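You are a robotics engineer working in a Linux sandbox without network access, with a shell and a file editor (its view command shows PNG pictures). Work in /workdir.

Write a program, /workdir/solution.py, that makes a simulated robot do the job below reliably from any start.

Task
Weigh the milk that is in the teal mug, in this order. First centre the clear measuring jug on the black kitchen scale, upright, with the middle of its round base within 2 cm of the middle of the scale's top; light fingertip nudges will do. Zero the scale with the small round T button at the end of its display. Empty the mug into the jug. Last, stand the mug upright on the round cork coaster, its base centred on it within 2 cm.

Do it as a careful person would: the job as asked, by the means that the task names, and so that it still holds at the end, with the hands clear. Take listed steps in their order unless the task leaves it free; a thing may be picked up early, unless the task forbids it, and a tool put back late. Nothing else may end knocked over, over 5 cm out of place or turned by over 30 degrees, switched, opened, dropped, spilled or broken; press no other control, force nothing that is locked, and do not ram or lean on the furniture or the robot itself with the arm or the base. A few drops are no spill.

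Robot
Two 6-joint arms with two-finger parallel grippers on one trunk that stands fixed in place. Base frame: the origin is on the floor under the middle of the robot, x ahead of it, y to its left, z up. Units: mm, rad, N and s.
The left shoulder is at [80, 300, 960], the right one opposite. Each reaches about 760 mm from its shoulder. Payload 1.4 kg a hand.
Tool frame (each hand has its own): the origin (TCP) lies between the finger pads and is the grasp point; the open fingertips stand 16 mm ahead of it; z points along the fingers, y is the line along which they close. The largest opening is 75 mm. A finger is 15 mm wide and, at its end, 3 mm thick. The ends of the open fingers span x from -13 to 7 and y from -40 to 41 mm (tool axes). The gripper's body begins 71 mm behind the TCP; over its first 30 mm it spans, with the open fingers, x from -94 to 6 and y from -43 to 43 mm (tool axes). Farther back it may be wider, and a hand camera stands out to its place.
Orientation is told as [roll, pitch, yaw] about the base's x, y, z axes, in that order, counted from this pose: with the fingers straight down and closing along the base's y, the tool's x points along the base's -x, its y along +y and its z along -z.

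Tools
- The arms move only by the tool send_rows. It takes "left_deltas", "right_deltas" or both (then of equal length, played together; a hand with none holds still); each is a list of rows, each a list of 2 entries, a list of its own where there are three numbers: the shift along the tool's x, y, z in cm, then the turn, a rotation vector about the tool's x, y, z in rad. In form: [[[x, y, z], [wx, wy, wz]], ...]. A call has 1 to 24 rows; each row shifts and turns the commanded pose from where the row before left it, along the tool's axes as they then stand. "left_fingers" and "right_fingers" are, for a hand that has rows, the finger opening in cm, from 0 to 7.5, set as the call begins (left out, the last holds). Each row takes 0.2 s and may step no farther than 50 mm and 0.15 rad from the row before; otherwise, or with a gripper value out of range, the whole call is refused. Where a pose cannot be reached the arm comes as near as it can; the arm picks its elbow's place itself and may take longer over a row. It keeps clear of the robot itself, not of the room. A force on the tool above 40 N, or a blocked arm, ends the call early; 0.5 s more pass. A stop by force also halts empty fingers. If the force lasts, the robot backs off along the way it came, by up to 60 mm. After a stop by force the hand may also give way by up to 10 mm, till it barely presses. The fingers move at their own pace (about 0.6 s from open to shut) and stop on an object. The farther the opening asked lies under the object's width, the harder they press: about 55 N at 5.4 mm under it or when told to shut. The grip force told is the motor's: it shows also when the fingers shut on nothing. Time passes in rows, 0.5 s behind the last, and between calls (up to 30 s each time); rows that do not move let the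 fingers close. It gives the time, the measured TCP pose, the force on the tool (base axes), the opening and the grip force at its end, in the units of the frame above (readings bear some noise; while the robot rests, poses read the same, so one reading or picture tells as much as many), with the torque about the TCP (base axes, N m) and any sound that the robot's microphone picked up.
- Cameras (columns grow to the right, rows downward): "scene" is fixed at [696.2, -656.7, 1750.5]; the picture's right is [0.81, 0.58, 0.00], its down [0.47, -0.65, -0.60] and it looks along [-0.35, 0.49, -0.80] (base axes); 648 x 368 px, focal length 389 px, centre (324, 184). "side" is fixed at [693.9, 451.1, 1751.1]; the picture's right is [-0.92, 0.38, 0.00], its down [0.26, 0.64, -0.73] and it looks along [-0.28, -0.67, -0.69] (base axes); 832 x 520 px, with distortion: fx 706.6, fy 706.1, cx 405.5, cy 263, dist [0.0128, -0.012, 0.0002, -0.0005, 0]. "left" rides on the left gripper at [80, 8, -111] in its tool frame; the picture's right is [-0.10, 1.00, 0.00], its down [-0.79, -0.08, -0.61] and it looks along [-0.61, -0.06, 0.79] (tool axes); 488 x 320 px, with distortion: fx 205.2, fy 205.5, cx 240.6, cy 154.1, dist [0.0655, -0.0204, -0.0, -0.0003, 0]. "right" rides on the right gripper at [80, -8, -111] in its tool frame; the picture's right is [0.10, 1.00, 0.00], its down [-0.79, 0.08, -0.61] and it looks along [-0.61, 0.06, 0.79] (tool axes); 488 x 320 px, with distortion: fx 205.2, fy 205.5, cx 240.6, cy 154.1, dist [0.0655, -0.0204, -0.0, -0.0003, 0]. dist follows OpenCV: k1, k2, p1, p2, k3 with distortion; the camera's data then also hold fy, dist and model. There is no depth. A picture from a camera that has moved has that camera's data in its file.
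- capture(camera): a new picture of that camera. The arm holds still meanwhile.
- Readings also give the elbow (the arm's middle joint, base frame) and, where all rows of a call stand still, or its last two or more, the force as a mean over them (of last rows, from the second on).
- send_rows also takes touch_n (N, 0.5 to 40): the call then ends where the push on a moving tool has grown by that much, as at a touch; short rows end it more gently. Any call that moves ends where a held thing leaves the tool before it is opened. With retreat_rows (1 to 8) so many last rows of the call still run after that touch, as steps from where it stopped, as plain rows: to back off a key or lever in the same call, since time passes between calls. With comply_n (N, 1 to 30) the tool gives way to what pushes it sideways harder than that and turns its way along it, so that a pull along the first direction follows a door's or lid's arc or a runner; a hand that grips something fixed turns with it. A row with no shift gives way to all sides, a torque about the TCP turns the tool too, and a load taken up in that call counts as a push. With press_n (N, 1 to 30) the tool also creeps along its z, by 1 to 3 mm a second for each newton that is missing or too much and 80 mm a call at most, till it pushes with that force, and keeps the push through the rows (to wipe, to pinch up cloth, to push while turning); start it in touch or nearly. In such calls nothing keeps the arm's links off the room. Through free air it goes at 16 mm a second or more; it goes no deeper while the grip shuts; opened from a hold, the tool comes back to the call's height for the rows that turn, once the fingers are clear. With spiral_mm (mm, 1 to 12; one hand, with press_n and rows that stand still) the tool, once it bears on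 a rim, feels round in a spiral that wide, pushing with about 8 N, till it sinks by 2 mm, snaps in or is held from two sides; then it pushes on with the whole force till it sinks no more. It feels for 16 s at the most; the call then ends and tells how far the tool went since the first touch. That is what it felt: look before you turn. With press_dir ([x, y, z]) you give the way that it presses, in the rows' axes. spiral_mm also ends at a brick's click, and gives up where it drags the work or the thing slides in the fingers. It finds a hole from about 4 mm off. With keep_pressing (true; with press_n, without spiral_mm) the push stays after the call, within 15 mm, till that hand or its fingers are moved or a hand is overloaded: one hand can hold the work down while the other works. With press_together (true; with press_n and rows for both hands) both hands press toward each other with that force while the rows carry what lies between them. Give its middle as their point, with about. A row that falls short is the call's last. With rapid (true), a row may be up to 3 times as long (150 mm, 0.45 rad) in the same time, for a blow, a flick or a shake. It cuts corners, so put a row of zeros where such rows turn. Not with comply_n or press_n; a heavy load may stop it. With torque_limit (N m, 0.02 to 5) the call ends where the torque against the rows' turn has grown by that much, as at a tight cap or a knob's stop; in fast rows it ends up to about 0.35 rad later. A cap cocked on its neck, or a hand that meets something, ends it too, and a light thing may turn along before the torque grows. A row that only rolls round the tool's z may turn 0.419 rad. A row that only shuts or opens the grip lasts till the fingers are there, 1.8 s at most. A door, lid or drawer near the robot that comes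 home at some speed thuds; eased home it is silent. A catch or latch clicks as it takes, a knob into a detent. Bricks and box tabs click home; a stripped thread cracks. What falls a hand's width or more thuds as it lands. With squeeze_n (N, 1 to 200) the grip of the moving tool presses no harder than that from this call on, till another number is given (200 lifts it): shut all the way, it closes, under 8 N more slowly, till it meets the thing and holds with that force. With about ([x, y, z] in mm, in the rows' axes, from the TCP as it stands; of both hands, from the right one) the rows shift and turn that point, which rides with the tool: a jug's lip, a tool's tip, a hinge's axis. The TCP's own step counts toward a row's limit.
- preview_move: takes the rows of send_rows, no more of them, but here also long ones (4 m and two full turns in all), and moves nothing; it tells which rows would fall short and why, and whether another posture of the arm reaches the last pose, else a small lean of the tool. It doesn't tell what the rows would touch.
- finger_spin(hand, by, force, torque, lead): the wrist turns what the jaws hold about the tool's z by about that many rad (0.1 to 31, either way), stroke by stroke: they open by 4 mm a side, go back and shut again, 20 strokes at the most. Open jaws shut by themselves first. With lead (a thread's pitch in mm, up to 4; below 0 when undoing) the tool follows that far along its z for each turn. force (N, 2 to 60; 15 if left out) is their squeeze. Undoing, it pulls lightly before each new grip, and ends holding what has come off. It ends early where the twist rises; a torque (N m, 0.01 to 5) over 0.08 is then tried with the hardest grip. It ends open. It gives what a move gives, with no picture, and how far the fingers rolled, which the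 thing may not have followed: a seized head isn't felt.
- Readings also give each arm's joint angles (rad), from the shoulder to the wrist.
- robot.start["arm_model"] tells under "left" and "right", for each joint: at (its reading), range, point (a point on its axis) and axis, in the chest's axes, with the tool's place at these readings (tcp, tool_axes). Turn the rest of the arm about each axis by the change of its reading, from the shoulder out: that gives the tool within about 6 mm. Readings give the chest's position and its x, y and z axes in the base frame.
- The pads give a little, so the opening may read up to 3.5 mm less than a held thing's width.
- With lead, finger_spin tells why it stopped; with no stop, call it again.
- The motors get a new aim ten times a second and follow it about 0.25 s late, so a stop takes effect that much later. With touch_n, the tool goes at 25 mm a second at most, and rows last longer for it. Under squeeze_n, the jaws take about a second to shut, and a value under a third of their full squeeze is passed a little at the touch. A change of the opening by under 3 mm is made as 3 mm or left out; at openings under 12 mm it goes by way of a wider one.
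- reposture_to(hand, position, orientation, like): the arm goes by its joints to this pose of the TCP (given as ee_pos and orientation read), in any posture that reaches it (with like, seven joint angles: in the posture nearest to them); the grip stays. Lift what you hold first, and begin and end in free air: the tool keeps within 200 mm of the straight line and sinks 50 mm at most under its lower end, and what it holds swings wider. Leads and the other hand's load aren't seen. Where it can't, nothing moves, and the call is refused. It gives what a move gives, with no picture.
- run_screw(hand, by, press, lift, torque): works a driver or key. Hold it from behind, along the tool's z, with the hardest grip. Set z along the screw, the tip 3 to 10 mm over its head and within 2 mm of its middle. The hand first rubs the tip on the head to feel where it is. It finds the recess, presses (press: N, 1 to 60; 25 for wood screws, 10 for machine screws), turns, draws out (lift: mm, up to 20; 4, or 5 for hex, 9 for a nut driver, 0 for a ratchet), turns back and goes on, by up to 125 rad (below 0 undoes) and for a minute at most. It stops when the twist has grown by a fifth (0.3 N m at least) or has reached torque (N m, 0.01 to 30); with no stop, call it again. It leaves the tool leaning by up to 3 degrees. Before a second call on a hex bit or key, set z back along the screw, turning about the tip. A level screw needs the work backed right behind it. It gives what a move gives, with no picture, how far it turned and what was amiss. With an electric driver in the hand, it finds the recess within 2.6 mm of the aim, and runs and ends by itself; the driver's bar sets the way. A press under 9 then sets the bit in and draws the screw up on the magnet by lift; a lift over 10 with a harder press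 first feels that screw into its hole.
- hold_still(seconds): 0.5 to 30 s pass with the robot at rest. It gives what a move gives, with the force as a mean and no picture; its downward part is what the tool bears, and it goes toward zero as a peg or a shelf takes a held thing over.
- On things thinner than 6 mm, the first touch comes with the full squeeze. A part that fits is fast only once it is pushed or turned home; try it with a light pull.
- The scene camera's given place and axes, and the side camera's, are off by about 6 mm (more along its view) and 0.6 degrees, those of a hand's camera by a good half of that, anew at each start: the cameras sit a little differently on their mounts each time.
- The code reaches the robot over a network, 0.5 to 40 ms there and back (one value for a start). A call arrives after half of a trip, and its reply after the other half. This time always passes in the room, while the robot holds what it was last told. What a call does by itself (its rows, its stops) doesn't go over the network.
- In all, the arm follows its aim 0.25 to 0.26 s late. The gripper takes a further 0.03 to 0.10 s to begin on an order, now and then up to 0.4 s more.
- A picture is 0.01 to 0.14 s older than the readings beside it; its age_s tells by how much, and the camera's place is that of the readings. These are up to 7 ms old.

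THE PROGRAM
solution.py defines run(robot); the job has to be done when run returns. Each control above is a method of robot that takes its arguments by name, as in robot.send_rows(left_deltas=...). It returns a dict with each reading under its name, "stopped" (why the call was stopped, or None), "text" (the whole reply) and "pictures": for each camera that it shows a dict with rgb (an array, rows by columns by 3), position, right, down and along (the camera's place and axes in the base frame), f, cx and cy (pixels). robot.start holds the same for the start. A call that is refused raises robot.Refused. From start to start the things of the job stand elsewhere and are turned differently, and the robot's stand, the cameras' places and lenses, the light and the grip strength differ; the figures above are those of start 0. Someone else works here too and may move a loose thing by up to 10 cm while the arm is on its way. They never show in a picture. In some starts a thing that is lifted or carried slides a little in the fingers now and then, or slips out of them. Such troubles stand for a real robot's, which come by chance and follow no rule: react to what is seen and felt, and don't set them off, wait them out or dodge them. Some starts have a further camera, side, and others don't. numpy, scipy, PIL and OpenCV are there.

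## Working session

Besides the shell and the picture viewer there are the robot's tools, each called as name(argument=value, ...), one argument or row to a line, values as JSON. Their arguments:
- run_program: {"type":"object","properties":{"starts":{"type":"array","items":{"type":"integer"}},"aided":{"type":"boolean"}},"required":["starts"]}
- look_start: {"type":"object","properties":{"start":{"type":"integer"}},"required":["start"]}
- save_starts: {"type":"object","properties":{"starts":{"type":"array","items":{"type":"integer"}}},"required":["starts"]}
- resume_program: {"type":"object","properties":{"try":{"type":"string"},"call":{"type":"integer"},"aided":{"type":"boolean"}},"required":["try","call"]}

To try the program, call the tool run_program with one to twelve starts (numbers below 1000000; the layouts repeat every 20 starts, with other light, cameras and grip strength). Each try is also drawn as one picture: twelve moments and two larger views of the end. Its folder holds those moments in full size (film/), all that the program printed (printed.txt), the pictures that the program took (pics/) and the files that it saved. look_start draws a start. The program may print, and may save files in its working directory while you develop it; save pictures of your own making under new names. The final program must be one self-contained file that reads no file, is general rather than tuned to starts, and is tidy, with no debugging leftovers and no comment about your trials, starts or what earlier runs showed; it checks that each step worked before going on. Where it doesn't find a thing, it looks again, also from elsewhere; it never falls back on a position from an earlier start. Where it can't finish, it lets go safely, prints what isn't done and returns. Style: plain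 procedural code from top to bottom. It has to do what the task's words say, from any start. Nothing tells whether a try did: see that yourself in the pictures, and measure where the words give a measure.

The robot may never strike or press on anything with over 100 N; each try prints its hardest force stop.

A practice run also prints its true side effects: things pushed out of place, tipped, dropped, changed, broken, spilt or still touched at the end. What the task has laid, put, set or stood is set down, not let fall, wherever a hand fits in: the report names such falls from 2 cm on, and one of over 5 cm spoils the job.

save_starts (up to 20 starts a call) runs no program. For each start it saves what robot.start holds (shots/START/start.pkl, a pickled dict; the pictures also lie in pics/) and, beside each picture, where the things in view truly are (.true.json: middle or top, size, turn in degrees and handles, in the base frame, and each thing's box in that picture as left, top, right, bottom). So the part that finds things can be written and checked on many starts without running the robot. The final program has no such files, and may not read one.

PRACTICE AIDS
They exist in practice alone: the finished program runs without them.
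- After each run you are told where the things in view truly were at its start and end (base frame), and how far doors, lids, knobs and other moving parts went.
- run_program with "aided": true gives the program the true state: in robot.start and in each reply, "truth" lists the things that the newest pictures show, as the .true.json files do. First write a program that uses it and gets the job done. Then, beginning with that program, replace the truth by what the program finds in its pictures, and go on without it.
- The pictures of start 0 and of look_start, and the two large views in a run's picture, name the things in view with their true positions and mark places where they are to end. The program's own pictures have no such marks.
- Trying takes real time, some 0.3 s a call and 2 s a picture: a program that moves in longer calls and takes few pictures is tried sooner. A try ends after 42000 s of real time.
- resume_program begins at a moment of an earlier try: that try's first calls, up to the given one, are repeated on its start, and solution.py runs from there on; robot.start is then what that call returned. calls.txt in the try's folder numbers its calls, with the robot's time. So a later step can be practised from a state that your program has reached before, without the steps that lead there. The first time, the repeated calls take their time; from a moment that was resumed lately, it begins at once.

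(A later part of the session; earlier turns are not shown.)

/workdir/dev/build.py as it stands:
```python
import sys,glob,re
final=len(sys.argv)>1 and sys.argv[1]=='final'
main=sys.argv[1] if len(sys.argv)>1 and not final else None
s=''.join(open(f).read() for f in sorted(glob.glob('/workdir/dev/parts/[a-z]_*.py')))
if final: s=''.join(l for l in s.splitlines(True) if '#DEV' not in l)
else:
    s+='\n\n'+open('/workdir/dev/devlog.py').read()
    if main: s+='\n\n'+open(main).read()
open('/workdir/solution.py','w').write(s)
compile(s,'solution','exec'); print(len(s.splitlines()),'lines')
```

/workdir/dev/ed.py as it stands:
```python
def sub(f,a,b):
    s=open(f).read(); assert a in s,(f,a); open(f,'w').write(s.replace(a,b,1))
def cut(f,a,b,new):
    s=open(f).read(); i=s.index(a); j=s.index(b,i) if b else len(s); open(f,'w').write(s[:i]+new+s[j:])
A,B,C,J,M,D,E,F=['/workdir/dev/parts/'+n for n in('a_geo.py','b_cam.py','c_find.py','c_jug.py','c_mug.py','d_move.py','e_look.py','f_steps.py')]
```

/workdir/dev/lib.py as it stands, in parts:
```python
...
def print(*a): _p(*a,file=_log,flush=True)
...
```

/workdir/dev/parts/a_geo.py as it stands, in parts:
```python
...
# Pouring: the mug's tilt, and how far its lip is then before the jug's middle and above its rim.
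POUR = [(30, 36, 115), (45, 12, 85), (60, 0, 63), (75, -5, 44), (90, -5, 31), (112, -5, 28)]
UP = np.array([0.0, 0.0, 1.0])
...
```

```bash
cd /workdir/runs && for r in 036_start107 036_start106 036_start62 036_start105; do echo == $r; cat $r/printed.txt; grep -h "heard\|!!\|  pour \|true lip\|jug yaw\|coaster under" $r/log.txt | sed 's/array//g; s/  */ /g' | cut -c1-140; awk '/## pour/{p=1} /## take mug|## stand/{if(p==1)p=2} p==1' $r/log.txt | grep -E "^ +[0-9]+ +[0-9.]+ r " | tail -7 | sed 's/  */ /g' | cut -c1-110; done
```

```text
== 036_start107
 jug yaw 93.23 az 45 pitch 29.36
 !! None [('heard', 'click')]
 heard click 1
 pour 1.25 30 105 15 15.14 0.23
 true lip [-65.4 -52.6 115. ] tilt 4 true-believed [ 3.5 -4.1 -16.3] jug true-believed [-12.1 -7.8 -14. ]
 true lip [-23.4 -39.4 116.6] tilt 32 true-believed [ 5.2 -3. -17.6] jug true-believed [-11.1 -8.3 -13.7]
 true lip [-13.8 -15.3 70.4] tilt 50 true-believed [ 7. -3.4 -17.6] jug true-believed [-11.1 -8.3 -13.7]
 true lip [ 9.7 10.3 30.7] tilt 111 true-believed [ 16.7 5.9 -15.1] jug true-believed [-11.1 -8.3 -13.7]
 coaster under [ 1.5 -1.5 -1. ] 0.52 [ 0.9 -1.3 -7. ]
 105 111.7 r [ 515.5 -154.1 1177.1] e [ -4.3 -5.2 -47.4] [-2. 9.3 -1.1] F [-0.2, 0.1, -6.0] g 9.7 57.3
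 110 115.5 r [ 542. -154.5 1195.7] e [-29.8 -3.7 -54.7] [ 8. 14.3 0.5] F [-8.3, -3.2, -12.8] g 9.7 57.5
 112 116.8 r [ 564.4 -153.4 1204.9] e [ -7.4 -2.6 -45.5] [-2.1 8.8 0.3] F [2.4, 0.4, -1.3] g 9.7 57.3
 119 123.0 r [ 573.6 -129.9 1176.6] e [ -0.2 0.5 -57.5] [-3.4 9.8 0.8] F [8.3, 3.7, 1.2] g 9.7 56.8
 120 128.3 r [ 576.8 -100.7 1166.3] e [ 12.4 3.9 -32.2] [0. 8. 0.1] F [-1.5, 0.0, -0.8] g 9.5 57.1
 121 129.0 r [ 576.3 -100.5 1165.2] e [ 11.9 4.1 -33.3] [-1.9 6.2 0. ] F [-3.7, -1.2, -1.1] g 9.5 57.1
 124 137.5 r [ 499.9 -158.3 1185.1] e [ -0.7 -1.7 -31.2] [-1.9 6.2 -0.4] F [1.3, 0.9, -3.2] g 9.5 56.9
== 036_start106
 jug yaw 87.57 az 45 pitch 19.54
 !! None [('heard', 'click')]
 heard click 1
 pour 1.25 30 105 0 14.89 0.22
 true lip [-75.6 -55.3 109.1] tilt 2 true-believed [-0.9 5.5 2.8] jug true-believed [-5. 2.5 12.2]
 true lip [ -4.6 -39.7 109.2] tilt 34 true-believed [-3.1 3.8 5.3] jug true-believed [-6.6 3.4 11.9]
 true lip [ -0.3 -13.6 58.6] tilt 49 true-believed [-5.4 3.5 4.5] jug true-believed [-6.6 3.4 11.9]
 true lip [-2.5 -1.2 35.4] tilt 113 true-believed [-10.2 3.5 7.1] jug true-believed [-6.6 3.4 11.9]
 coaster under [ 0. -1.5 -1. ] 0.44 [-0.4 -1.6 -7. ]
 96 113.8 r [ 557. -112.3 1142.1] e [ -5.6 -3.4 -52.9] [-2.8 9.2 -0.7] F [-6.5, -2.6, -10.8] g 9.8 60.2
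 97 114.6 r [ 556. -113.9 1147.9] e [ -4.2 -2.1 -55. ] [-3. 9.6 -0.5] F [6.0, 2.0, -1.2] g 9.8 59.9
 103 119.0 r [ 616.3 -113.9 1168.6] e [-26.7 -3.3 -56.9] [ 3. 14.6 0.3] F [-10.4, -5.2, -11.6] g 9.8 59.4
 105 120.0 r [ 636.7 -113.3 1168.2] e [ -6.3 -2.7 -57.3] [-3.3 10. 0.1] F [-12.5, -5.1, -12.8] g 9.8 59.6
 112 126.5 r [ 649.9 -89.9 1128.4] e [ 4.4 2.6 -71.9] [-4.1 10.8 0.2] F [6.9, 3.9, -1.4] g 9.8 59.6
 113 131.7 r [ 640.4 -66.6 1146.2] e [ 12.8 6.5 -31.2] [-2.2 6.3 -0.1] F [-0.3, 0.5, -0.4] g 9.5 60.1
 116 140.1 r [ 558.9 -117.9 1155.3] e [ -1.3 0.9 -37.4] [-2.5 5.9 0. ] F [10.8, 4.0, 5.3] g 9.5 60.3
== 036_start62
 jug yaw 91.22 az 45 pitch 41.91
 jug yaw 91.34 az 45 pitch 41.63
 !! None [('heard', 'click')]
 heard click 1
 pour 1.25 60 90 0 22.83 0.23
 true lip [-21.6 -83.7 123.6] tilt 7 true-believed [ 2.2 -1.5 -10.4] jug true-believed [-13.5 -12.7 -20. ]
 true lip [ 10.6 -41.6 98.7] tilt 25 true-believed [ 3.3 -0.2 -20.1] jug true-believed [-13.9 -12.4 -19.6]
 true lip [ 0.9 -18.2 64.5] tilt 40 true-believed [ 5.9 -1.4 -22.8] jug true-believed [-13.9 -12.4 -19.6]
 true lip [ 9.8 3.5 12.3] tilt 108 true-believed [ 18.2 2.9 -23.5] jug true-believed [-13.9 -12.4 -19.6]
 coaster under [ 4.5 1.5 -1. ] 0.47 [-0.8 1.9 -7. ]
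 103 117.7 r [ 483.1 -200.2 1177.8] e [ 6.4 -8. -29.1] [-1.8 5.6 -2. ] F [5.8, -2.2, 0.4] g 9.7 53.0
 108 122.3 r [ 522.3 -163.8 1170.1] e [ -1.7 -5.2 -44.2] [-1.5 8.8 -1.4] F [5.8, 0.4, -0.1] g 9.7 52.8
 110 123.3 r [ 526.5 -164.5 1188.5] e [ 0.3 -4.1 -48.2] [-1.6 9. -1.1] F [7.6, 0.3, 2.8] g 9.7 52.6
 117 129.8 r [ 516.6 -140.4 1172.6] e [ -1.1 -3.7 -55.5] [-2.2 10. -0.7] F [5.9, 0.9, -0.1] g 9.7 53.1
 118 135.2 r [ 484.2 -104.9 1171.6] e [ 7.8 2.2 -37.1] [-2.5 6.8 0.2] F [-0.5, 0.7, 0.5] g 9.4 53.0
 121 143.5 r [ 465.2 -211.6 1193. ] e [ 0.1 -3.5 -17.8] [-1.5 3.2 -1.1] F [-1.2, 0.4, -5.6] g 9.4 53.0
 122 144.2 r [ 460.8 -212.5 1181.9] e [ -2.4 -2.8 -14.2] [-1.2 3. -1.1] F [1.0, 0.4, -2.4] g 9.4 53.2
== 036_start105
 jug yaw 93.38 az 45 pitch 43.75
 !! None [('heard', 'click')]
 heard click 1
 pour 1.25 50 90 25 21.43 0.16
 true lip [-44.9 -80.3 118. ] tilt 5 true-believed [ 2.1 1.3 -4.5] jug true-believed [-10.6 0.3 1.1]
 true lip [-16.1 -39.4 117.5] tilt 37 true-believed [ 0.9 3.8 -2.8] jug true-believed [-10.4 0.4 0.5]
 true lip [ -8.4 -24.6 75.5] tilt 54 true-believed [ 1.9 1.9 -1.7] jug true-believed [-10.4 0.4 0.5]
 true lip [ 2.2 6.2 23. ] tilt 116 true-believed [2.1 5.2 1.2] jug true-believed [-10.4 0.4 0.5]
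 coaster under [-3. 4.5 -1. ] 0.44 [-1.7 3.2 -7. ]
 108 117.5 r [ 474.5 -266.7 1191.9] e [-12.5 -3.2 -32.1] [ 0.1 8.1 -0.8] F [0.6, -0.5, -2.8] g 9.5 54.6
 109 118.2 r [ 481.9 -269.1 1200.1] e [-12. -1.2 -32.3] [-0.5 8.1 -0.3] F [2.2, 1.0, 0.2] g 9.5 55.0
 116 124.8 r [ 488.4 -250.2 1179. ] e [ -8.1 -1.3 -40.3] [-0.6 8.8 0.3] F [6.9, 0.2, 3.8] g 9.5 54.3
 117 130.2 r [ 482.1 -204.9 1154.6] e [ 11.2 -2.3 -33.8] [ 2.3 11.2 0.4] F [-0.7, -0.5, -0.2] g 9.4 54.5
 118 131.1 r [ 480.1 -202.4 1156.2] e [ 9.2 0.2 -32.2] [-1.4 7.2 0. ] F [-0.3, 0.0, 0.4] g 9.4 54.8
 121 139.7 r [ 443.1 -302.1 1177.1] e [ 0.7 -5.4 -14.9] [-1.4 3.7 -1.1] F [4.7, -1.6, 2.0] g 9.5 55.6
 122 140.4 r [ 438.4 -300.5 1168.8] e [ -1.6 -3.8 -12.7] [-0.8 3.6 -0.8] F [3.3, -3.4, 2.5] g 9.5 54.8
```

View /workdir/runs/036_start105/film.png

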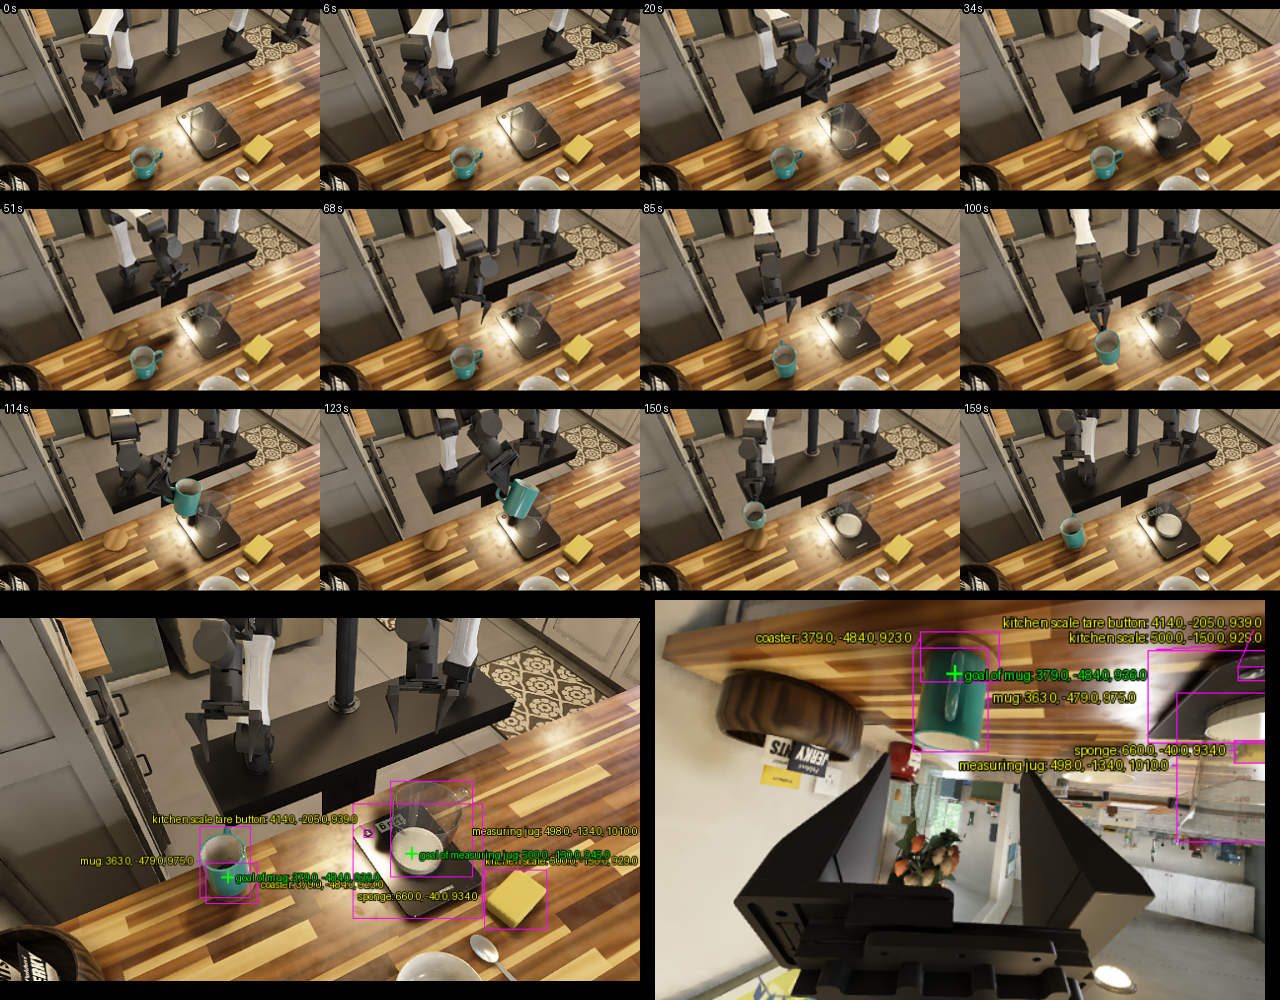

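```bash
cd /workdir/runs && awk '/## pour/{p=1} /## take mug|## stand/{if(p==1)p=2} p==1' 036_start62/log.txt | grep -v "shot\|travel 0 0" | sed 's/array//g; s/  */ /g' | cut -c1-150 | tail -42
```

```text
 98 114.1 r [ 432.3 -211.9 1185.5] e [-54.5 -26.5 -47.7] [ -1.9 5. -12.2] F [-5.6, 3.3, -11.4] g 9.7 53.0
 hold 0.68 0.59 tcp [55.5 0.7 56.8] pitch 28.12 28.12 (([ 472.8, -169.2, 1111. ]), -135.0, 11)
 100 115.0 r [ 430. -206.1 1211.3] e [-56.8 -20.7 -21.9] [-1.9 4.4 -2.2] F [-5.0, 4.2, -11.3] g 9.7 53.3
 hold 0.68 0.59 tcp [56.1 0.8 57.6] pitch 28.82 28.12 (([ 463.2, -157. , 1139. ]), -125.0, 12)
 102 116.6 r [ 490.1 -191.5 1210. ] e [ 3.3 -6.1 -23.2] [-1.6 4.1 -1.8] F [-8.4, 1.3, -12.0] g 9.7 52.3
 miss [-10.3 -7.5 -25.7] [-20.3 15.7 10. ] sag [ 3.4 3.2 23.5 11. -27.5 -2.6]
 103 117.7 r [ 483.1 -200.2 1177.8] e [ 6.4 -8. -29.1] [-1.8 5.6 -2. ] F [5.8, -2.2, 0.4] g 9.7 53.0
 miss [-3.3 1.2 6.5] [-4.6 -3.3 -0.4] sag [ -3.2 1.2 12.1 -9.3 -11.8 7.4]
 hold 0.68 0.59 tcp [56.2 1.6 57.2] pitch 28.45 28.45 (([ 513. , -152.3, 1104. ]), -121.0, 7)
 see scale [501.3 -62.6 -1.5 9.9 -0.4 -2.2] 0.92 -true [ 6.9 -13.7 17.3]
 fixed [508.8 -59.8 -0.6 -0.1 -0. -0. ] 0.47
 fixed [511.6 -42.1 0.1 -1.1 0. -0. ] 0.88
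 error [ 8.7 44.5 -15.1]
 error [ 5.5 6.1 -2.1]
 error [15.6 17.8 14. ]
 true lip [-21.6 -83.7 123.6] tilt 7 true-believed [ 2.2 -1.5 -10.4] jug true-believed [-13.5 -12.7 -20. ]
 108 122.3 r [ 522.3 -163.8 1170.1] e [ -1.7 -5.2 -44.2] [-1.5 8.8 -1.4] F [5.8, 0.4, -0.1] g 9.7 52.8
 hold 0.63 0.56 tcp [60.8 2. 56.2] pitch 25.51 28.82 (([ 555.8, -120.1, 1077. ]), -120.0, 22)
 miss [ 4. -1.5 21.4] [ -9.3 -13.3 -2.4] sag [ -3.2 1.2 12.1 -9.3 -11.8 7.4]
 110 123.3 r [ 526.5 -164.5 1188.5] e [ 0.3 -4.1 -48.2] [-1.6 9. -1.1] F [7.6, 0.3, 2.8] g 9.7 52.6
 hold 0.72 0.42 tcp [54.1 -0. 56.8] pitch 28.21 28.45 (([ 561. , -120.3, 1098. ]), -121.0, 25)
 miss [-0.2 -0.8 3. ] [ 0.3 -1.1 -1.3] sag [ -7.9 -0.1 21.6 -18.6 -25.1 5. ]
 hold 0.7 0.42 tcp [54. -0.1 56.8] pitch 28.16 28.21 (([ 561. , -120.3, 1098. ]), -121.0, 25)
 see scale [501.5 -62.7 -1.5 9.5 -0.5 -2.2] 0.92 -true [ 7.2 -14.1 17.2]
 see jug [ 1. -1.8 18. ] 0.51 0.35 true (([0.3, 0.2]), 99.0, 0) digits 0
 see scale [501.7 -62.6 -1.5 9.5 -0.6 -2.2] 0.92 -true [ 7.2 -14. 17.2]
 fixed [508.5 -56.1 -2.7 0.1 0. 0. ] 0.67
 fixed [511.7 -42.1 -0.1 -1. 0. -0. ] 0.89
 error [17.2 23.4 0.7]
 error [10.6 10.3 -5.5]
 error [17.6 17.5 5.9]
 true lip [ 10.6 -41.6 98.7] tilt 25 true-believed [ 3.3 -0.2 -20.1] jug true-believed [-13.9 -12.4 -19.6]
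 117 129.8 r [ 516.6 -140.4 1172.6] e [ -1.1 -3.7 -55.5] [-2.2 10. -0.7] F [5.9, 0.9, -0.1] g 9.7 53.1
 miss [ 3.4 -0.3 9.7] [ 2.1 -6.7 -2.8] sag [ -7.9 -0.1 21.6 -18.6 -25.1 5. ]
 true lip [ 0.9 -18.2 64.5] tilt 40 true-believed [ 5.9 -1.4 -22.8] jug true-believed [-13.9 -12.4 -19.6]
 118 135.2 r [ 484.2 -104.9 1171.6] e [ 7.8 2.2 -37.1] [-2.5 6.8 0.2] F [-0.5, 0.7, 0.5] g 9.4 53.0
 true lip [ 9.8 3.5 12.3] tilt 108 true-believed [ 18.2 2.9 -23.5] jug true-believed [-13.9 -12.4 -19.6]
 121 143.5 r [ 465.2 -211.6 1193. ] e [ 0.1 -3.5 -17.8] [-1.5 3.2 -1.1] F [-1.2, 0.4, -5.6] g 9.4 53.0
 miss [ -2.3 -1.8 -14.5] [3.1 9.1 2.5] sag [ -4.5 -0.3 15. -9.9 -19.1 1.3]
 122 144.2 r [ 460.8 -212.5 1181.9] e [ -2.4 -2.8 -14.2] [-1.2 3. -1.1] F [1.0, 0.4, -2.4] g 9.4 53.2
 miss [ 2.1 -0.9 -3.4] [-0.1 1.1 0. ] sag [ -1.7 -0.3 8.6 -6.8 -10. 3.8]
 see scale [501.4 -62.4 -1.4 8.4 -0.7 -2.4] 0.89 -true [ 7.5 -14.3 17.1]
```

```bash
cd /workdir/dev && python t72.py | cut -c1-130 | sed 's/np.int64//g'; cat > /tmp/e.py <<'EOF'
from ed import *
sub(A,'(45, 12, 85), (60, 0, 63), (75, -5, 44), (90, -5, 31), (112, -5, 28)]','(45, 12, 88), (60, 0, 67), (75, -5, 49), (90, -5, 36), (112, -5, 33)]')
EOF
PYTHONPATH=. python /tmp/e.py; echo; python t72.py | cut -c1-130
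```

```text
span err -0.3773465513945098 0.33091248623577485
0 [500. -50.] 30 60 90 | 0 22 0.17 [127, 232, 265, 285, 296] | 25 23 0.17 [127, 206, 226, 257, 284] | 35 22 -1.0 [127, 190, 200, 2
0 [500. -50.] 18 60 90 | 0 22 0.22 [138, 230, 262, 282, 294] | 35 22 0.22 [138, 201, 222, 259, 291] | 35 22 0.22 [138, 201, 222, 2
3 [ 550. -100.] 30 50 90 | 0 22 0.14 [146, 240, 269, 286, 295] | 25 20 0.14 [146, 211, 226, 253, 280] | 35 19 -1.0 [146, 195, 198,
3 [ 550. -100.] 18 60 90 | 0 22 0.24 [108, 209, 243, 266, 279] | 25 23 0.24 [108, 193, 229, 265, 287] | 35 22 0.07 [108, 182, 213,
5 [ 500. -150.] 30 50 90 | 0 22 0.18 [107, 225, 262, 284, 296] | 35 19 0.18 [107, 186, 201, 237, 277] | 35 19 0.18 [107, 186, 201,
5 [ 500. -150.] 18 50 90 | 0 22 0.23 [113, 219, 255, 277, 290] | 35 19 0.23 [113, 193, 220, 259, 291] | 35 19 0.23 [113, 193, 220,
6 [650.   0.] 30 40 105 | 0 14 0.21 [221, 274, 288, 295, 295] | 0 14 0.21 [221, 274, 288, 295, 295] | 35 14 -1.0 [221, 229, 221, 2
6 [650.   0.] 18 50 90 | 0 22 0.16 [210, 264, 284, 296, 302] | 0 22 0.16 [210, 264, 284, 296, 302] | 35 19 -1.0 [210, 227, 226, 25
7 [600. -50.] 30 50 90 | 0 22 0.11 [172, 248, 272, 286, 293] | 0 22 0.11 [172, 248, 272, 286, 293] | 35 19 -1.0 [172, 199, 196, 22
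7 [600. -50.] 18 60 90 | 0 22 0.24 [144, 227, 257, 277, 288] | 15 22 0.24 [144, 218, 250, 276, 292] | 35 22 -1.0 [144, 198, 219, 2
8 [500.   0.] 30 70 90 | 0 22 0.22 [111, 221, 257, 281, 294] | 15 22 0.22 [111, 209, 243, 272, 292] | 35 23 -1.0 [111, 183, 201, 2
8 [500.   0.] 18 70 90 | 0 22 0.26 [121, 217, 250, 271, 284] | 35 23 0.26 [121, 189, 216, 257, 289] | 35 23 0.26 [121, 189, 216, 2
18 [550. -50.] 30 60 90 | 0 22 0.19 [129, 229, 263, 284, 296] | 15 22 0.19 [129, 216, 246, 273, 292] | 35 22 -1.0 [129, 189, 201, 
18 [550. -50.] 18 60 90 | 0 22 0.23 [141, 228, 259, 279, 291] | 35 22 0.21 [141, 199, 220, 259, 291] | 35 22 0.21 [141, 199, 220, 

span err -0.3773465513945098 0.33091248623577485
0 [500. -50.] 30 60 90 | 0 25 0.17 [127, 232, 265, 285, 296] | 25 25 0.17 [127, 206, 226, 257, 284] | 35 24 -1.0 [127, 190, 200, 2
0 [500. -50.] 18 60 90 | 0 25 0.22 [138, 230, 262, 282, 294] | 35 24 0.22 [138, 201, 222, 259, 291] | 35 24 0.22 [138, 201, 222, 2
3 [ 550. -100.] 30 50 90 | 0 25 0.14 [146, 240, 269, 286, 295] | 25 23 0.14 [146, 211, 226, 253, 280] | 35 22 -1.0 [146, 195, 198,
3 [ 550. -100.] 18 60 90 | 0 25 0.24 [108, 209, 243, 266, 279] | 25 25 0.24 [108, 193, 229, 265, 287] | 35 24 0.07 [108, 182, 213,
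5 [ 500. -150.] 30 50 90 | 0 25 0.18 [107, 225, 262, 284, 296] | 35 22 0.18 [107, 186, 201, 237, 277] | 35 22 0.18 [107, 186, 201,
5 [ 500. -150.] 18 50 90 | 0 25 0.23 [113, 219, 255, 277, 290] | 35 22 0.23 [113, 193, 220, 259, 291] | 35 22 0.23 [113, 193, 220,
6 [650.   0.] 30 40 105 | 0 14 0.22 [221, 274, 288, 295, 295] | 0 14 0.22 [221, 274, 288, 295, 295] | 35 14 -1.0 [221, 229, 221, 2
6 [650.   0.] 18 50 90 | 0 25 0.16 [210, 264, 284, 296, 302] | 0 25 0.16 [210, 264, 284, 296, 302] | 35 22 -1.0 [210, 227, 226, 25
7 [600. -50.] 30 50 90 | 0 25 0.11 [172, 248, 272, 286, 293] | 0 25 0.11 [172, 248, 272, 286, 293] | 35 22 -1.0 [172, 199, 196, 22
7 [600. -50.] 18 60 90 | 0 25 0.24 [144, 227, 257, 277, 288] | 15 25 0.24 [144, 218, 250, 276, 292] | 35 24 -1.0 [144, 198, 219, 2
8 [500.   0.] 30 70 90 | 0 25 0.22 [111, 221, 257, 281, 294] | 15 25 0.22 [111, 209, 243, 272, 292] | 35 25 -1.0 [111, 183, 201, 2
8 [500.   0.] 18 70 90 | 0 25 0.26 [121, 217, 250, 271, 284] | 35 25 0.26 [121, 189, 216, 257, 289] | 35 25 0.26 [121, 189, 216, 2
18 [550. -50.] 30 60 90 | 0 25 0.19 [129, 229, 263, 284, 296] | 15 25 0.19 [129, 216, 246, 273, 292] | 35 24 -1.0 [129, 189, 201, 
18 [550. -50.] 18 60 90 | 0 25 0.23 [141, 228, 259, 279, 291] | 35 24 0.21 [141, 199, 220, 259, 291] | 35 24 0.21 [141, 199, 220, 
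```

```bash
cd /workdir/dev && python build.py final && cp ../solution.py final_v2.py && awk 'length>120{print FILENAME": "FNR}' ../solution.py; grep -n "DEV\|dev_\|log(\|tag(\|truth\|open(" ../solution.py; python -m pyflakes ../solution.py 2>&1 | head; cat > chk.py <<'EOF'
import sys,re,glob,numpy as np,os
print(os.listdir(sorted(glob.glob('/workdir/runs/%s_*'%sys.argv[1]))[0]))
EOF
python chk.py 036
```

```text
1433 lines
324:    bright = np.clip(np.log((view["light"] + 20) / 125), -0.6, 0.6)
python3.13: No module named pyflakes
['log.txt', 'film', 'state123.pkl', 'calls.txt', 'solution.py', 'state76.pkl', 'state55.pkl', 'state8.pkl', 'state35.pkl', 'printed.txt', 'shots.pkl', 'state43.pkl', 'pics', 'state45.pkl', 'film.png']
```

run_program(
  starts=[110,111,112,113,114,115,116,117,118,119],
)

```text
start 110: the program ran to its end; ended at 192 s after 162 calls; force stops 0; side effects: none; picture: runs/037_start110/film.png
truly, at the start (base frame, mm): measuring jug middle [688.0, -30.0, 1010.0], turned 90.0 degrees; kitchen scale middle [650.0, 0.0, 929.0], turned -90.0 degrees; kitchen scale tare button middle [564.0, -55.0, 939.0], slid to -0.0 (shut 0.0, open 2.0); mug middle [700.0, -359.0, 968.0], turned 90.0 degrees; coaster middle [523.0, -317.0, 923.0], turned 133.0 degrees; linen cabinet top drawer middle [732.0, -410.0, 774.0], slid to 0.0 (shut 0.0, open 385.0); baking cabinet drawer middle [732.0, 435.0, 774.0], slid to 0.0 (shut 0.0, open 385.0); jerky pouch middle [615.0, -655.0, 1020.0], turned -180.0 degrees
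truly, at the end (base frame, mm): measuring jug middle [652.0, 16.0, 1010.0], turned 82.0 degrees; kitchen scale middle [650.0, 0.0, 929.0], turned -90.0 degrees; kitchen scale tare button middle [564.0, -55.0, 939.0], slid to -0.0 (shut 0.0, open 2.0); mug middle [511.0, -317.0, 974.0], turned 175.0 degrees; coaster middle [523.0, -317.0, 923.0], turned 133.0 degrees; sponge middle [810.0, 110.0, 934.0]; jerky pouch middle [615.0, -655.0, 1020.0], turned -180.0 degrees
truly, parts that move: kitchen scale tare button slides from 0 (shut) to 2 (open) mm: -0 at the start, -0 to 1.4 on the way, -0 at the end; linen cabinet top drawer slides from 0 (shut) to 385 (open) mm: 0 at the start, 0 to 0 on the way, 0 at the end; baking cabinet drawer slides from 0 (shut) to 385 (open) mm: 0 at the start, 0 to 0 on the way, 0 at the end

start 111: the program ran to its end; ended at 208 s after 195 calls; force stops 0; side effects: none; picture: runs/037_start111/film.png
truly, at the start (base frame, mm): measuring jug middle [538.0, -80.0, 1010.0], turned 90.0 degrees; kitchen scale middle [500.0, -50.0, 929.0], turned -90.0 degrees; kitchen scale tare button middle [414.0, -105.0, 939.0], slid to -0.0 (shut 0.0, open 2.0); mug middle [614.0, -324.0, 968.0], turned 90.0 degrees; coaster middle [509.0, -286.0, 923.0], turned 92.0 degrees; jerky pouch middle [465.0, -705.0, 1020.0], turned -180.0 degrees; mints pouch middle [450.0, -750.0, 1017.0], turned -180.0 degrees; wooden catch-all bowl middle [465.0, -750.0, 970.0], turned 90.0 degrees; baking cabinet drawer middle [582.0, 385.0, 774.0], slid to 0.0 (shut 0.0, open 385.0); trail mix pouch middle [485.0, -795.0, 1035.0], turned -180.0 degrees; linen cabinet top drawer middle [582.0, -460.0, 774.0], slid to 0.0 (shut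 0.0, open 385.0); sponge middle [660.0, 60.0, 934.0]
truly, at the end (base frame, mm): measuring jug middle [500.0, -34.0, 1010.0], turned 98.0 degrees; kitchen scale middle [500.0, -50.0, 929.0], turned -90.0 degrees; kitchen scale tare button middle [414.0, -105.0, 939.0], slid to -0.0 (shut 0.0, open 2.0); mug middle [486.0, -288.0, 975.0], turned -176.0 degrees; coaster middle [511.0, -286.0, 923.0], turned 92.0 degrees; sponge middle [660.0, 60.0, 934.0]; jerky pouch middle [465.0, -705.0, 1020.0], turned -180.0 degrees; linen cabinet top drawer middle [582.0, -460.0, 774.0], slid to 0.0 (shut 0.0, open 385.0)
truly, parts that move: kitchen scale tare button slides from 0 (shut) to 2 (open) mm: -0 at the start, -0 to 0.4 on the way, -0 at the end; baking cabinet drawer slides from 0 (shut) to 385 (open) mm: 0 at the start, 0 to 0 on the way, 0 at the end; linen cabinet top drawer slides from 0 (shut) to 385 (open) mm: 0 at the start, 0 to 0 on the way, 0 at the end
Trying again: the mug has slipped in the fingers.
Trying again: the mug has slipped in the fingers.

start 112: the program ran to its end; ended at 158 s after 138 calls; force stops 0; side effects: none; picture: runs/037_start112/film.png
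truly, at the start (base frame, mm): measuring jug middle [538.0, -80.0, 1010.0], turned 90.0 degrees; kitchen scale middle [500.0, -50.0, 929.0], turned -90.0 degrees; kitchen scale tare button middle [414.0, -105.0, 939.0], slid to -0.0 (shut 0.0, open 2.0); mug middle [536.0, -385.0, 968.0], turned 90.0 degrees; coaster middle [464.0, -541.0, 923.0], turned 103.0 degrees; jerky pouch middle [465.0, -705.0, 1020.0], turned -180.0 degrees; mints pouch middle [450.0, -750.0, 1017.0], turned -180.0 degrees; wooden catch-all bowl middle [465.0, -750.0, 970.0], turned 90.0 degrees; baking cabinet drawer middle [582.0, 385.0, 774.0], slid to 0.0 (shut 0.0, open 385.0); trail mix pouch middle [485.0, -795.0, 1035.0], turned -180.0 degrees; linen cabinet top drawer middle [582.0, -460.0, 774.0], slid to 0.0 (shut 0.0, open 385.0); sponge middle [660.0, 60.0, 934.0]
truly, at the end (base frame, mm): measuring jug middle [497.0, -38.0, 1010.0], turned 99.0 degrees; kitchen scale middle [500.0, -50.0, 929.0], turned -90.0 degrees; kitchen scale tare button middle [414.0, -105.0, 939.0], slid to -0.0 (shut 0.0, open 2.0); mug middle [456.0, -538.0, 975.0], turned 146.0 degrees; coaster middle [464.0, -541.0, 923.0], turned 103.0 degrees; jerky pouch middle [465.0, -705.0, 1020.0], turned -180.0 degrees; mints pouch middle [450.0, -750.0, 1017.0], turned -180.0 degrees; sponge middle [660.0, 60.0, 934.0]; wooden catch-all bowl middle [465.0, -750.0, 970.0], turned 90.0 degrees; trail mix pouch middle [485.0, -795.0, 1035.0], turned -180.0 degrees; linen cabinet top drawer middle [582.0, -460.0, 774.0], slid to 0.0 (shut 0.0, open 385.0); spoon middle [771.0, -40.0, 923.0], turned 98.0 degrees
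truly, parts that move: kitchen scale tare button slides from 0 (shut) to 2 (open) mm: -0 at the start, -0 to 2 on the way, -0 at the end; baking cabinet drawer slides from 0 (shut) to 385 (open) mm: 0 at the start, 0 to 0 on the way, 0 at the end; linen cabinet top drawer slides from 0 (shut) to 385 (open) mm: 0 at the start, 0 to 0 on the way, 0 at the end

start 113: the program ran to its end; ended at 159 s after 136 calls; force stops 0; side effects: none; picture: runs/037_start113/film.png
truly, at the start (base frame, mm): measuring jug middle [538.0, -80.0, 1010.0], turned 90.0 degrees; kitchen scale middle [500.0, -50.0, 929.0], turned -90.0 degrees; kitchen scale tare button middle [414.0, -105.0, 939.0], slid to -0.0 (shut 0.0, open 2.0); mug middle [655.0, -327.0, 968.0], turned 90.0 degrees; coaster middle [516.0, -420.0, 923.0], turned -158.0 degrees; jerky pouch middle [465.0, -705.0, 1020.0], turned -180.0 degrees; mints pouch middle [450.0, -750.0, 1017.0], turned -180.0 degrees; wooden catch-all bowl middle [465.0, -750.0, 970.0], turned 90.0 degrees; baking cabinet drawer middle [582.0, 385.0, 774.0], slid to 0.0 (shut 0.0, open 385.0); trail mix pouch middle [485.0, -795.0, 1035.0], turned -180.0 degrees; linen cabinet top drawer middle [582.0, -460.0, 774.0], slid to 0.0 (shut 0.0, open 385.0); sponge middle [660.0, 60.0, 934.0]
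truly, at the end (base frame, mm): measuring jug middle [494.0, -33.0, 1010.0], turned 100.0 degrees; kitchen scale middle [500.0, -50.0, 929.0], turned -90.0 degrees; kitchen scale tare button middle [414.0, -105.0, 939.0], slid to -0.0 (shut 0.0, open 2.0); mug middle [502.0, -419.0, 975.0], turned 165.0 degrees; coaster middle [516.0, -420.0, 923.0], turned -158.0 degrees; jerky pouch middle [465.0, -705.0, 1020.0], turned -180.0 degrees; sponge middle [660.0, 60.0, 934.0]; linen cabinet top drawer middle [582.0, -460.0, 774.0], slid to 0.0 (shut 0.0, open 385.0); mints pouch middle [450.0, -750.0, 1017.0], turned -180.0 degrees; wooden catch-all bowl middle [465.0, -750.0, 970.0], turned 90.0 degrees; trail mix pouch middle [485.0, -795.0, 1035.0], turned -180.0 degrees
truly, parts that move: kitchen scale tare button slides from 0 (shut) to 2 (open) mm: -0 at the start, -0 to 0.4 on the way, -0 at the end; baking cabinet drawer slides from 0 (shut) to 385 (open) mm: 0 at the start, 0 to 0 on the way, 0 at the end; linen cabinet top drawer slides from 0 (shut) to 385 (open) mm: 0 at the start, 0 to 0 on the way, 0 at the end

start 114: the program ran to its end; ended at 161 s after 140 calls; force stops 0; side effects: none; picture: runs/037_start114/film.png
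truly, at the start (base frame, mm): measuring jug middle [538.0, -80.0, 1010.0], turned 90.0 degrees; kitchen scale middle [500.0, -50.0, 929.0], turned -90.0 degrees; kitchen scale tare button middle [414.0, -105.0, 939.0], slid to -0.0 (shut 0.0, open 2.0); mug middle [603.0, -310.0, 968.0], turned 90.0 degrees; coaster middle [499.0, -453.0, 923.0], turned -128.0 degrees; jerky pouch middle [465.0, -705.0, 1020.0], turned -180.0 degrees; mints pouch middle [450.0, -750.0, 1017.0], turned -180.0 degrees; wooden catch-all bowl middle [465.0, -750.0, 970.0], turned 90.0 degrees; baking cabinet drawer middle [582.0, 385.0, 774.0], slid to 0.0 (shut 0.0, open 385.0); trail mix pouch middle [485.0, -795.0, 1035.0], turned -180.0 degrees; linen cabinet top drawer middle [582.0, -460.0, 774.0], slid to 0.0 (shut 0.0, open 385.0); sponge middle [660.0, 60.0, 934.0]
truly, at the end (base frame, mm): measuring jug middle [498.0, -37.0, 1010.0], turned 106.0 degrees; kitchen scale middle [500.0, -50.0, 929.0], turned -90.0 degrees; kitchen scale tare button middle [414.0, -105.0, 939.0], slid to -0.0 (shut 0.0, open 2.0); mug middle [472.0, -450.0, 975.0], turned 162.0 degrees; coaster middle [499.0, -453.0, 923.0], turned -128.0 degrees; jerky pouch middle [465.0, -705.0, 1020.0], turned -180.0 degrees; mints pouch middle [450.0, -750.0, 1017.0], turned -180.0 degrees; sponge middle [660.0, 60.0, 934.0]; wooden catch-all bowl middle [465.0, -750.0, 970.0], turned 90.0 degrees; linen cabinet top drawer middle [582.0, -460.0, 774.0], slid to 0.0 (shut 0.0, open 385.0); trail mix pouch middle [485.0, -795.0, 1035.0], turned -180.0 degrees
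truly, parts that move: kitchen scale tare button slides from 0 (shut) to 2 (open) mm: -0 at the start, -0 to 0.5 on the way, -0 at the end; baking cabinet drawer slides from 0 (shut) to 385 (open) mm: 0 at the start, 0 to 0 on the way, 0 at the end; linen cabinet top drawer slides from 0 (shut) to 385 (open) mm: 0 at the start, 0 to 0 on the way, 0 at the end

start 115: the program ran to its end; ended at 149 s after 127 calls; force stops 0; side effects: none; picture: runs/037_start115/film.png
truly, at the start (base frame, mm): measuring jug middle [538.0, -180.0, 1010.0], turned 90.0 degrees; kitchen scale middle [500.0, -150.0, 929.0], turned -90.0 degrees; kitchen scale tare button middle [414.0, -205.0, 939.0], slid to -0.0 (shut 0.0, open 2.0); mug middle [540.0, -464.0, 968.0], turned 90.0 degrees; coaster middle [396.0, -468.0, 923.0], turned -121.0 degrees; baking cabinet drawer middle [582.0, 285.0, 774.0], slid to 0.0 (shut 0.0, open 385.0); linen cabinet top drawer middle [582.0, -560.0, 774.0], slid to 0.0 (shut 0.0, open 385.0)
truly, at the end (base frame, mm): measuring jug middle [501.0, -136.0, 1010.0], turned 96.0 degrees; kitchen scale middle [500.0, -150.0, 929.0], turned -90.0 degrees; kitchen scale tare button middle [414.0, -205.0, 939.0], slid to -0.0 (shut 0.0, open 2.0); mug middle [380.0, -461.0, 975.0], turned 154.0 degrees; coaster middle [396.0, -468.0, 923.0], turned -121.0 degrees; sponge middle [660.0, -40.0, 934.0]
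truly, parts that move: kitchen scale tare button slides from 0 (shut) to 2 (open) mm: -0 at the start, -0 to 0.8 on the way, -0 at the end; baking cabinet drawer slides from 0 (shut) to 385 (open) mm: 0 at the start, 0 to 0 on the way, 0 at the end; linen cabinet top drawer slides from 0 (shut) to 385 (open) mm: 0 at the start, 0 to 0 on the way, 0 at the end

start 116: the program ran to its end; ended at 185 s after 159 calls; force stops 0; side effects: none; picture: runs/037_start116/film.png
truly, at the start (base frame, mm): measuring jug middle [538.0, -30.0, 1010.0], turned 90.0 degrees; kitchen scale middle [500.0, 0.0, 929.0], turned -90.0 degrees; kitchen scale tare button middle [414.0, -55.0, 939.0], slid to -0.0 (shut 0.0, open 2.0); mug middle [536.0, -258.0, 968.0], turned 90.0 degrees; coaster middle [538.0, -434.0, 923.0], turned -46.0 degrees; jerky pouch middle [465.0, -655.0, 1020.0], turned -180.0 degrees; mints pouch middle [450.0, -700.0, 1017.0], turned -180.0 degrees; wooden catch-all bowl middle [465.0, -700.0, 970.0], turned 90.0 degrees; trail mix pouch middle [485.0, -745.0, 1035.0], turned -180.0 degrees; baking cabinet drawer middle [582.0, 435.0, 774.0], slid to 0.0 (shut 0.0, open 385.0); sponge middle [660.0, 110.0, 934.0]; linen cabinet top drawer middle [582.0, -410.0, 774.0], slid to 0.0 (shut 0.0, open 385.0)
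truly, at the end (base frame, mm): measuring jug middle [501.0, 15.0, 1010.0], turned 96.0 degrees; kitchen scale middle [500.0, 0.0, 929.0], turned -90.0 degrees; kitchen scale tare button middle [414.0, -55.0, 939.0], slid to -0.0 (shut 0.0, open 2.0); mug middle [525.0, -430.0, 975.0], turned 166.0 degrees; coaster middle [538.0, -434.0, 923.0], turned -46.0 degrees; jerky pouch middle [465.0, -655.0, 1020.0], turned -180.0 degrees; mints pouch middle [450.0, -700.0, 1017.0], turned -180.0 degrees; wooden catch-all bowl middle [465.0, -700.0, 970.0], turned 90.0 degrees; sponge middle [660.0, 110.0, 934.0]; trail mix pouch middle [485.0, -745.0, 1035.0], turned -180.0 degrees; linen cabinet top drawer middle [582.0, -410.0, 774.0], slid to 0.0 (shut 0.0, open 385.0)
truly, parts that move: kitchen scale tare button slides from 0 (shut) to 2 (open) mm: -0 at the start, -0 to -0 on the way, -0 at the end; baking cabinet drawer slides from 0 (shut) to 385 (open) mm: 0 at the start, 0 to 0 on the way, 0 at the end; linen cabinet top drawer slides from 0 (shut) to 385 (open) mm: 0 at the start, 0 to 0 on the way, 0 at the end

start 117: the program ran to its end; ended at 158 s after 135 calls; force stops 0; side effects: none; picture: runs/037_start117/film.png
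truly, at the start (base frame, mm): measuring jug middle [538.0, -80.0, 1010.0], turned 90.0 degrees; kitchen scale middle [500.0, -50.0, 929.0], turned -90.0 degrees; kitchen scale tare button middle [414.0, -105.0, 939.0], slid to -0.0 (shut 0.0, open 2.0); mug middle [598.0, -307.0, 968.0], turned 90.0 degrees; coaster middle [580.0, -496.0, 923.0], turned -68.0 degrees; jerky pouch middle [465.0, -705.0, 1020.0], turned -180.0 degrees; mints pouch middle [450.0, -750.0, 1017.0], turned -180.0 degrees; wooden catch-all bowl middle [465.0, -750.0, 970.0], turned 90.0 degrees; baking cabinet drawer middle [582.0, 385.0, 774.0], slid to 0.0 (shut 0.0, open 385.0); trail mix pouch middle [485.0, -795.0, 1035.0], turned -180.0 degrees; linen cabinet top drawer middle [582.0, -460.0, 774.0], slid to 0.0 (shut 0.0, open 385.0); sponge middle [660.0, 60.0, 934.0]
truly, at the end (base frame, mm): measuring jug middle [492.0, -35.0, 1010.0], turned 110.0 degrees; kitchen scale middle [500.0, -50.0, 929.0], turned -90.0 degrees; kitchen scale tare button middle [414.0, -105.0, 939.0], slid to -0.0 (shut 0.0, open 2.0); mug middle [570.0, -495.0, 975.0], turned 158.0 degrees; coaster middle [580.0, -496.0, 923.0], turned -68.0 degrees; jerky pouch middle [465.0, -705.0, 1020.0], turned -180.0 degrees; mints pouch middle [450.0, -750.0, 1017.0], turned -180.0 degrees; wooden catch-all bowl middle [465.0, -750.0, 970.0], turned 90.0 degrees; linen cabinet top drawer middle [582.0, -460.0, 774.0], slid to 0.0 (shut 0.0, open 385.0); trail mix pouch middle [485.0, -795.0, 1035.0], turned -180.0 degrees; sponge middle [660.0, 60.0, 934.0]; candle lid middle [760.0, -695.0, 1028.0], turned -170.0 degrees; bowl middle [750.0, -180.0, 951.0], turned 90.0 degrees; jar candle middle [760.0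, -695.0, 973.0], turned -170.0 degrees
truly, parts that move: kitchen scale tare button slides from 0 (shut) to 2 (open) mm: -0 at the start, -0 to 1.7 on the way, -0 at the end; baking cabinet drawer slides from 0 (shut) to 385 (open) mm: 0 at the start, 0 to 0 on the way, 0 at the end; linen cabinet top drawer slides from 0 (shut) to 385 (open) mm: 0 at the start, 0 to 0 on the way, 0 at the end

start 118: the program ran to its end; ended at 159 s after 137 calls; force stops 0; side effects: none; picture: runs/037_start118/film.png
truly, at the start (base frame, mm): measuring jug middle [588.0, -80.0, 1010.0], turned 90.0 degrees; kitchen scale middle [550.0, -50.0, 929.0], turned -90.0 degrees; kitchen scale tare button middle [464.0, -105.0, 939.0], slid to -0.0 (shut 0.0, open 2.0); mug middle [539.0, -274.0, 968.0], turned 90.0 degrees; coaster middle [477.0, -454.0, 923.0], turned -67.0 degrees; baking cabinet drawer middle [632.0, 385.0, 774.0], slid to 0.0 (shut 0.0, open 385.0); linen cabinet top drawer middle [632.0, -460.0, 774.0], slid to 0.0 (shut 0.0, open 385.0)
truly, at the end (base frame, mm): measuring jug middle [549.0, -35.0, 1010.0], turned 100.0 degrees; kitchen scale middle [550.0, -50.0, 929.0], turned -90.0 degrees; kitchen scale tare button middle [464.0, -105.0, 939.0], slid to -0.0 (shut 0.0, open 2.0); mug middle [465.0, -450.0, 975.0], turned 160.0 degrees; coaster middle [477.0, -454.0, 923.0], turned -67.0 degrees; sponge middle [710.0, 60.0, 934.0]; jerky pouch middle [515.0, -705.0, 1020.0], turned -180.0 degrees; mints pouch middle [500.0, -750.0, 1017.0], turned -180.0 degrees; wooden catch-all bowl middle [515.0, -750.0, 970.0], turned 90.0 degrees; linen cabinet top drawer middle [632.0, -460.0, 774.0], slid to 0.0 (shut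 0.0, open 385.0)
truly, parts that move: kitchen scale tare button slides from 0 (shut) to 2 (open) mm: -0 at the start, -0 to 0.7 on the way, -0 at the end; baking cabinet drawer slides from 0 (shut) to 385 (open) mm: 0 at the start, 0 to 0 on the way, 0 at the end; linen cabinet top drawer slides from 0 (shut) to 385 (open) mm: 0 at the start, 0 to 0 on the way, 0 at the end

start 119: the program ran to its end; ended at 156 s after 137 calls; force stops 0; side effects: none; picture: runs/037_start119/film.png
truly, at the start (base frame, mm): measuring jug middle [538.0, -80.0, 1010.0], turned 90.0 degrees; kitchen scale middle [500.0, -50.0, 929.0], turned -90.0 degrees; kitchen scale tare button middle [414.0, -105.0, 939.0], slid to -0.0 (shut 0.0, open 2.0); mug middle [532.0, -267.0, 968.0], turned 90.0 degrees; coaster middle [550.0, -430.0, 923.0], turned -93.0 degrees; jerky pouch middle [465.0, -705.0, 1020.0], turned -180.0 degrees; mints pouch middle [450.0, -750.0, 1017.0], turned -180.0 degrees; wooden catch-all bowl middle [465.0, -750.0, 970.0], turned 90.0 degrees; baking cabinet drawer middle [582.0, 385.0, 774.0], slid to 0.0 (shut 0.0, open 385.0); trail mix pouch middle [485.0, -795.0, 1035.0], turned -180.0 degrees; linen cabinet top drawer middle [582.0, -460.0, 774.0], slid to 0.0 (shut 0.0, open 385.0); sponge middle [660.0, 60.0, 934.0]
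truly, at the end (base frame, mm): measuring jug middle [495.0, -35.0, 1010.0], turned 104.0 degrees; kitchen scale middle [500.0, -50.0, 929.0], turned -90.0 degrees; kitchen scale tare button middle [414.0, -105.0, 939.0], slid to -0.0 (shut 0.0, open 2.0); mug middle [535.0, -426.0, 975.0], turned 165.0 degrees; coaster middle [550.0, -430.0, 923.0], turned -93.0 degrees; jerky pouch middle [465.0, -705.0, 1020.0], turned -180.0 degrees; sponge middle [660.0, 60.0, 934.0]; linen cabinet top drawer middle [582.0, -460.0, 774.0], slid to 0.0 (shut 0.0, open 385.0); mints pouch middle [450.0, -750.0, 1017.0], turned -180.0 degrees; wooden catch-all bowl middle [465.0, -750.0, 970.0], turned 90.0 degrees; trail mix pouch middle [485.0, -795.0, 1035.0], turned -180.0 degrees; bowl middle [750.0, -180.0, 951.0], turned 90.0 degrees
truly, parts that move: kitchen scale tare button slides from 0 (shut) to 2 (open) mm: -0 at the start, -0 to 0.5 on the way, -0 at the end; baking cabinet drawer slides from 0 (shut) to 385 (open) mm: 0 at the start, 0 to 0 on the way, 0 at the end; linen cabinet top drawer slides from 0 (shut) to 385 (open) mm: 0 at the start, 0 to 0 on the way, 0 at the end
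```

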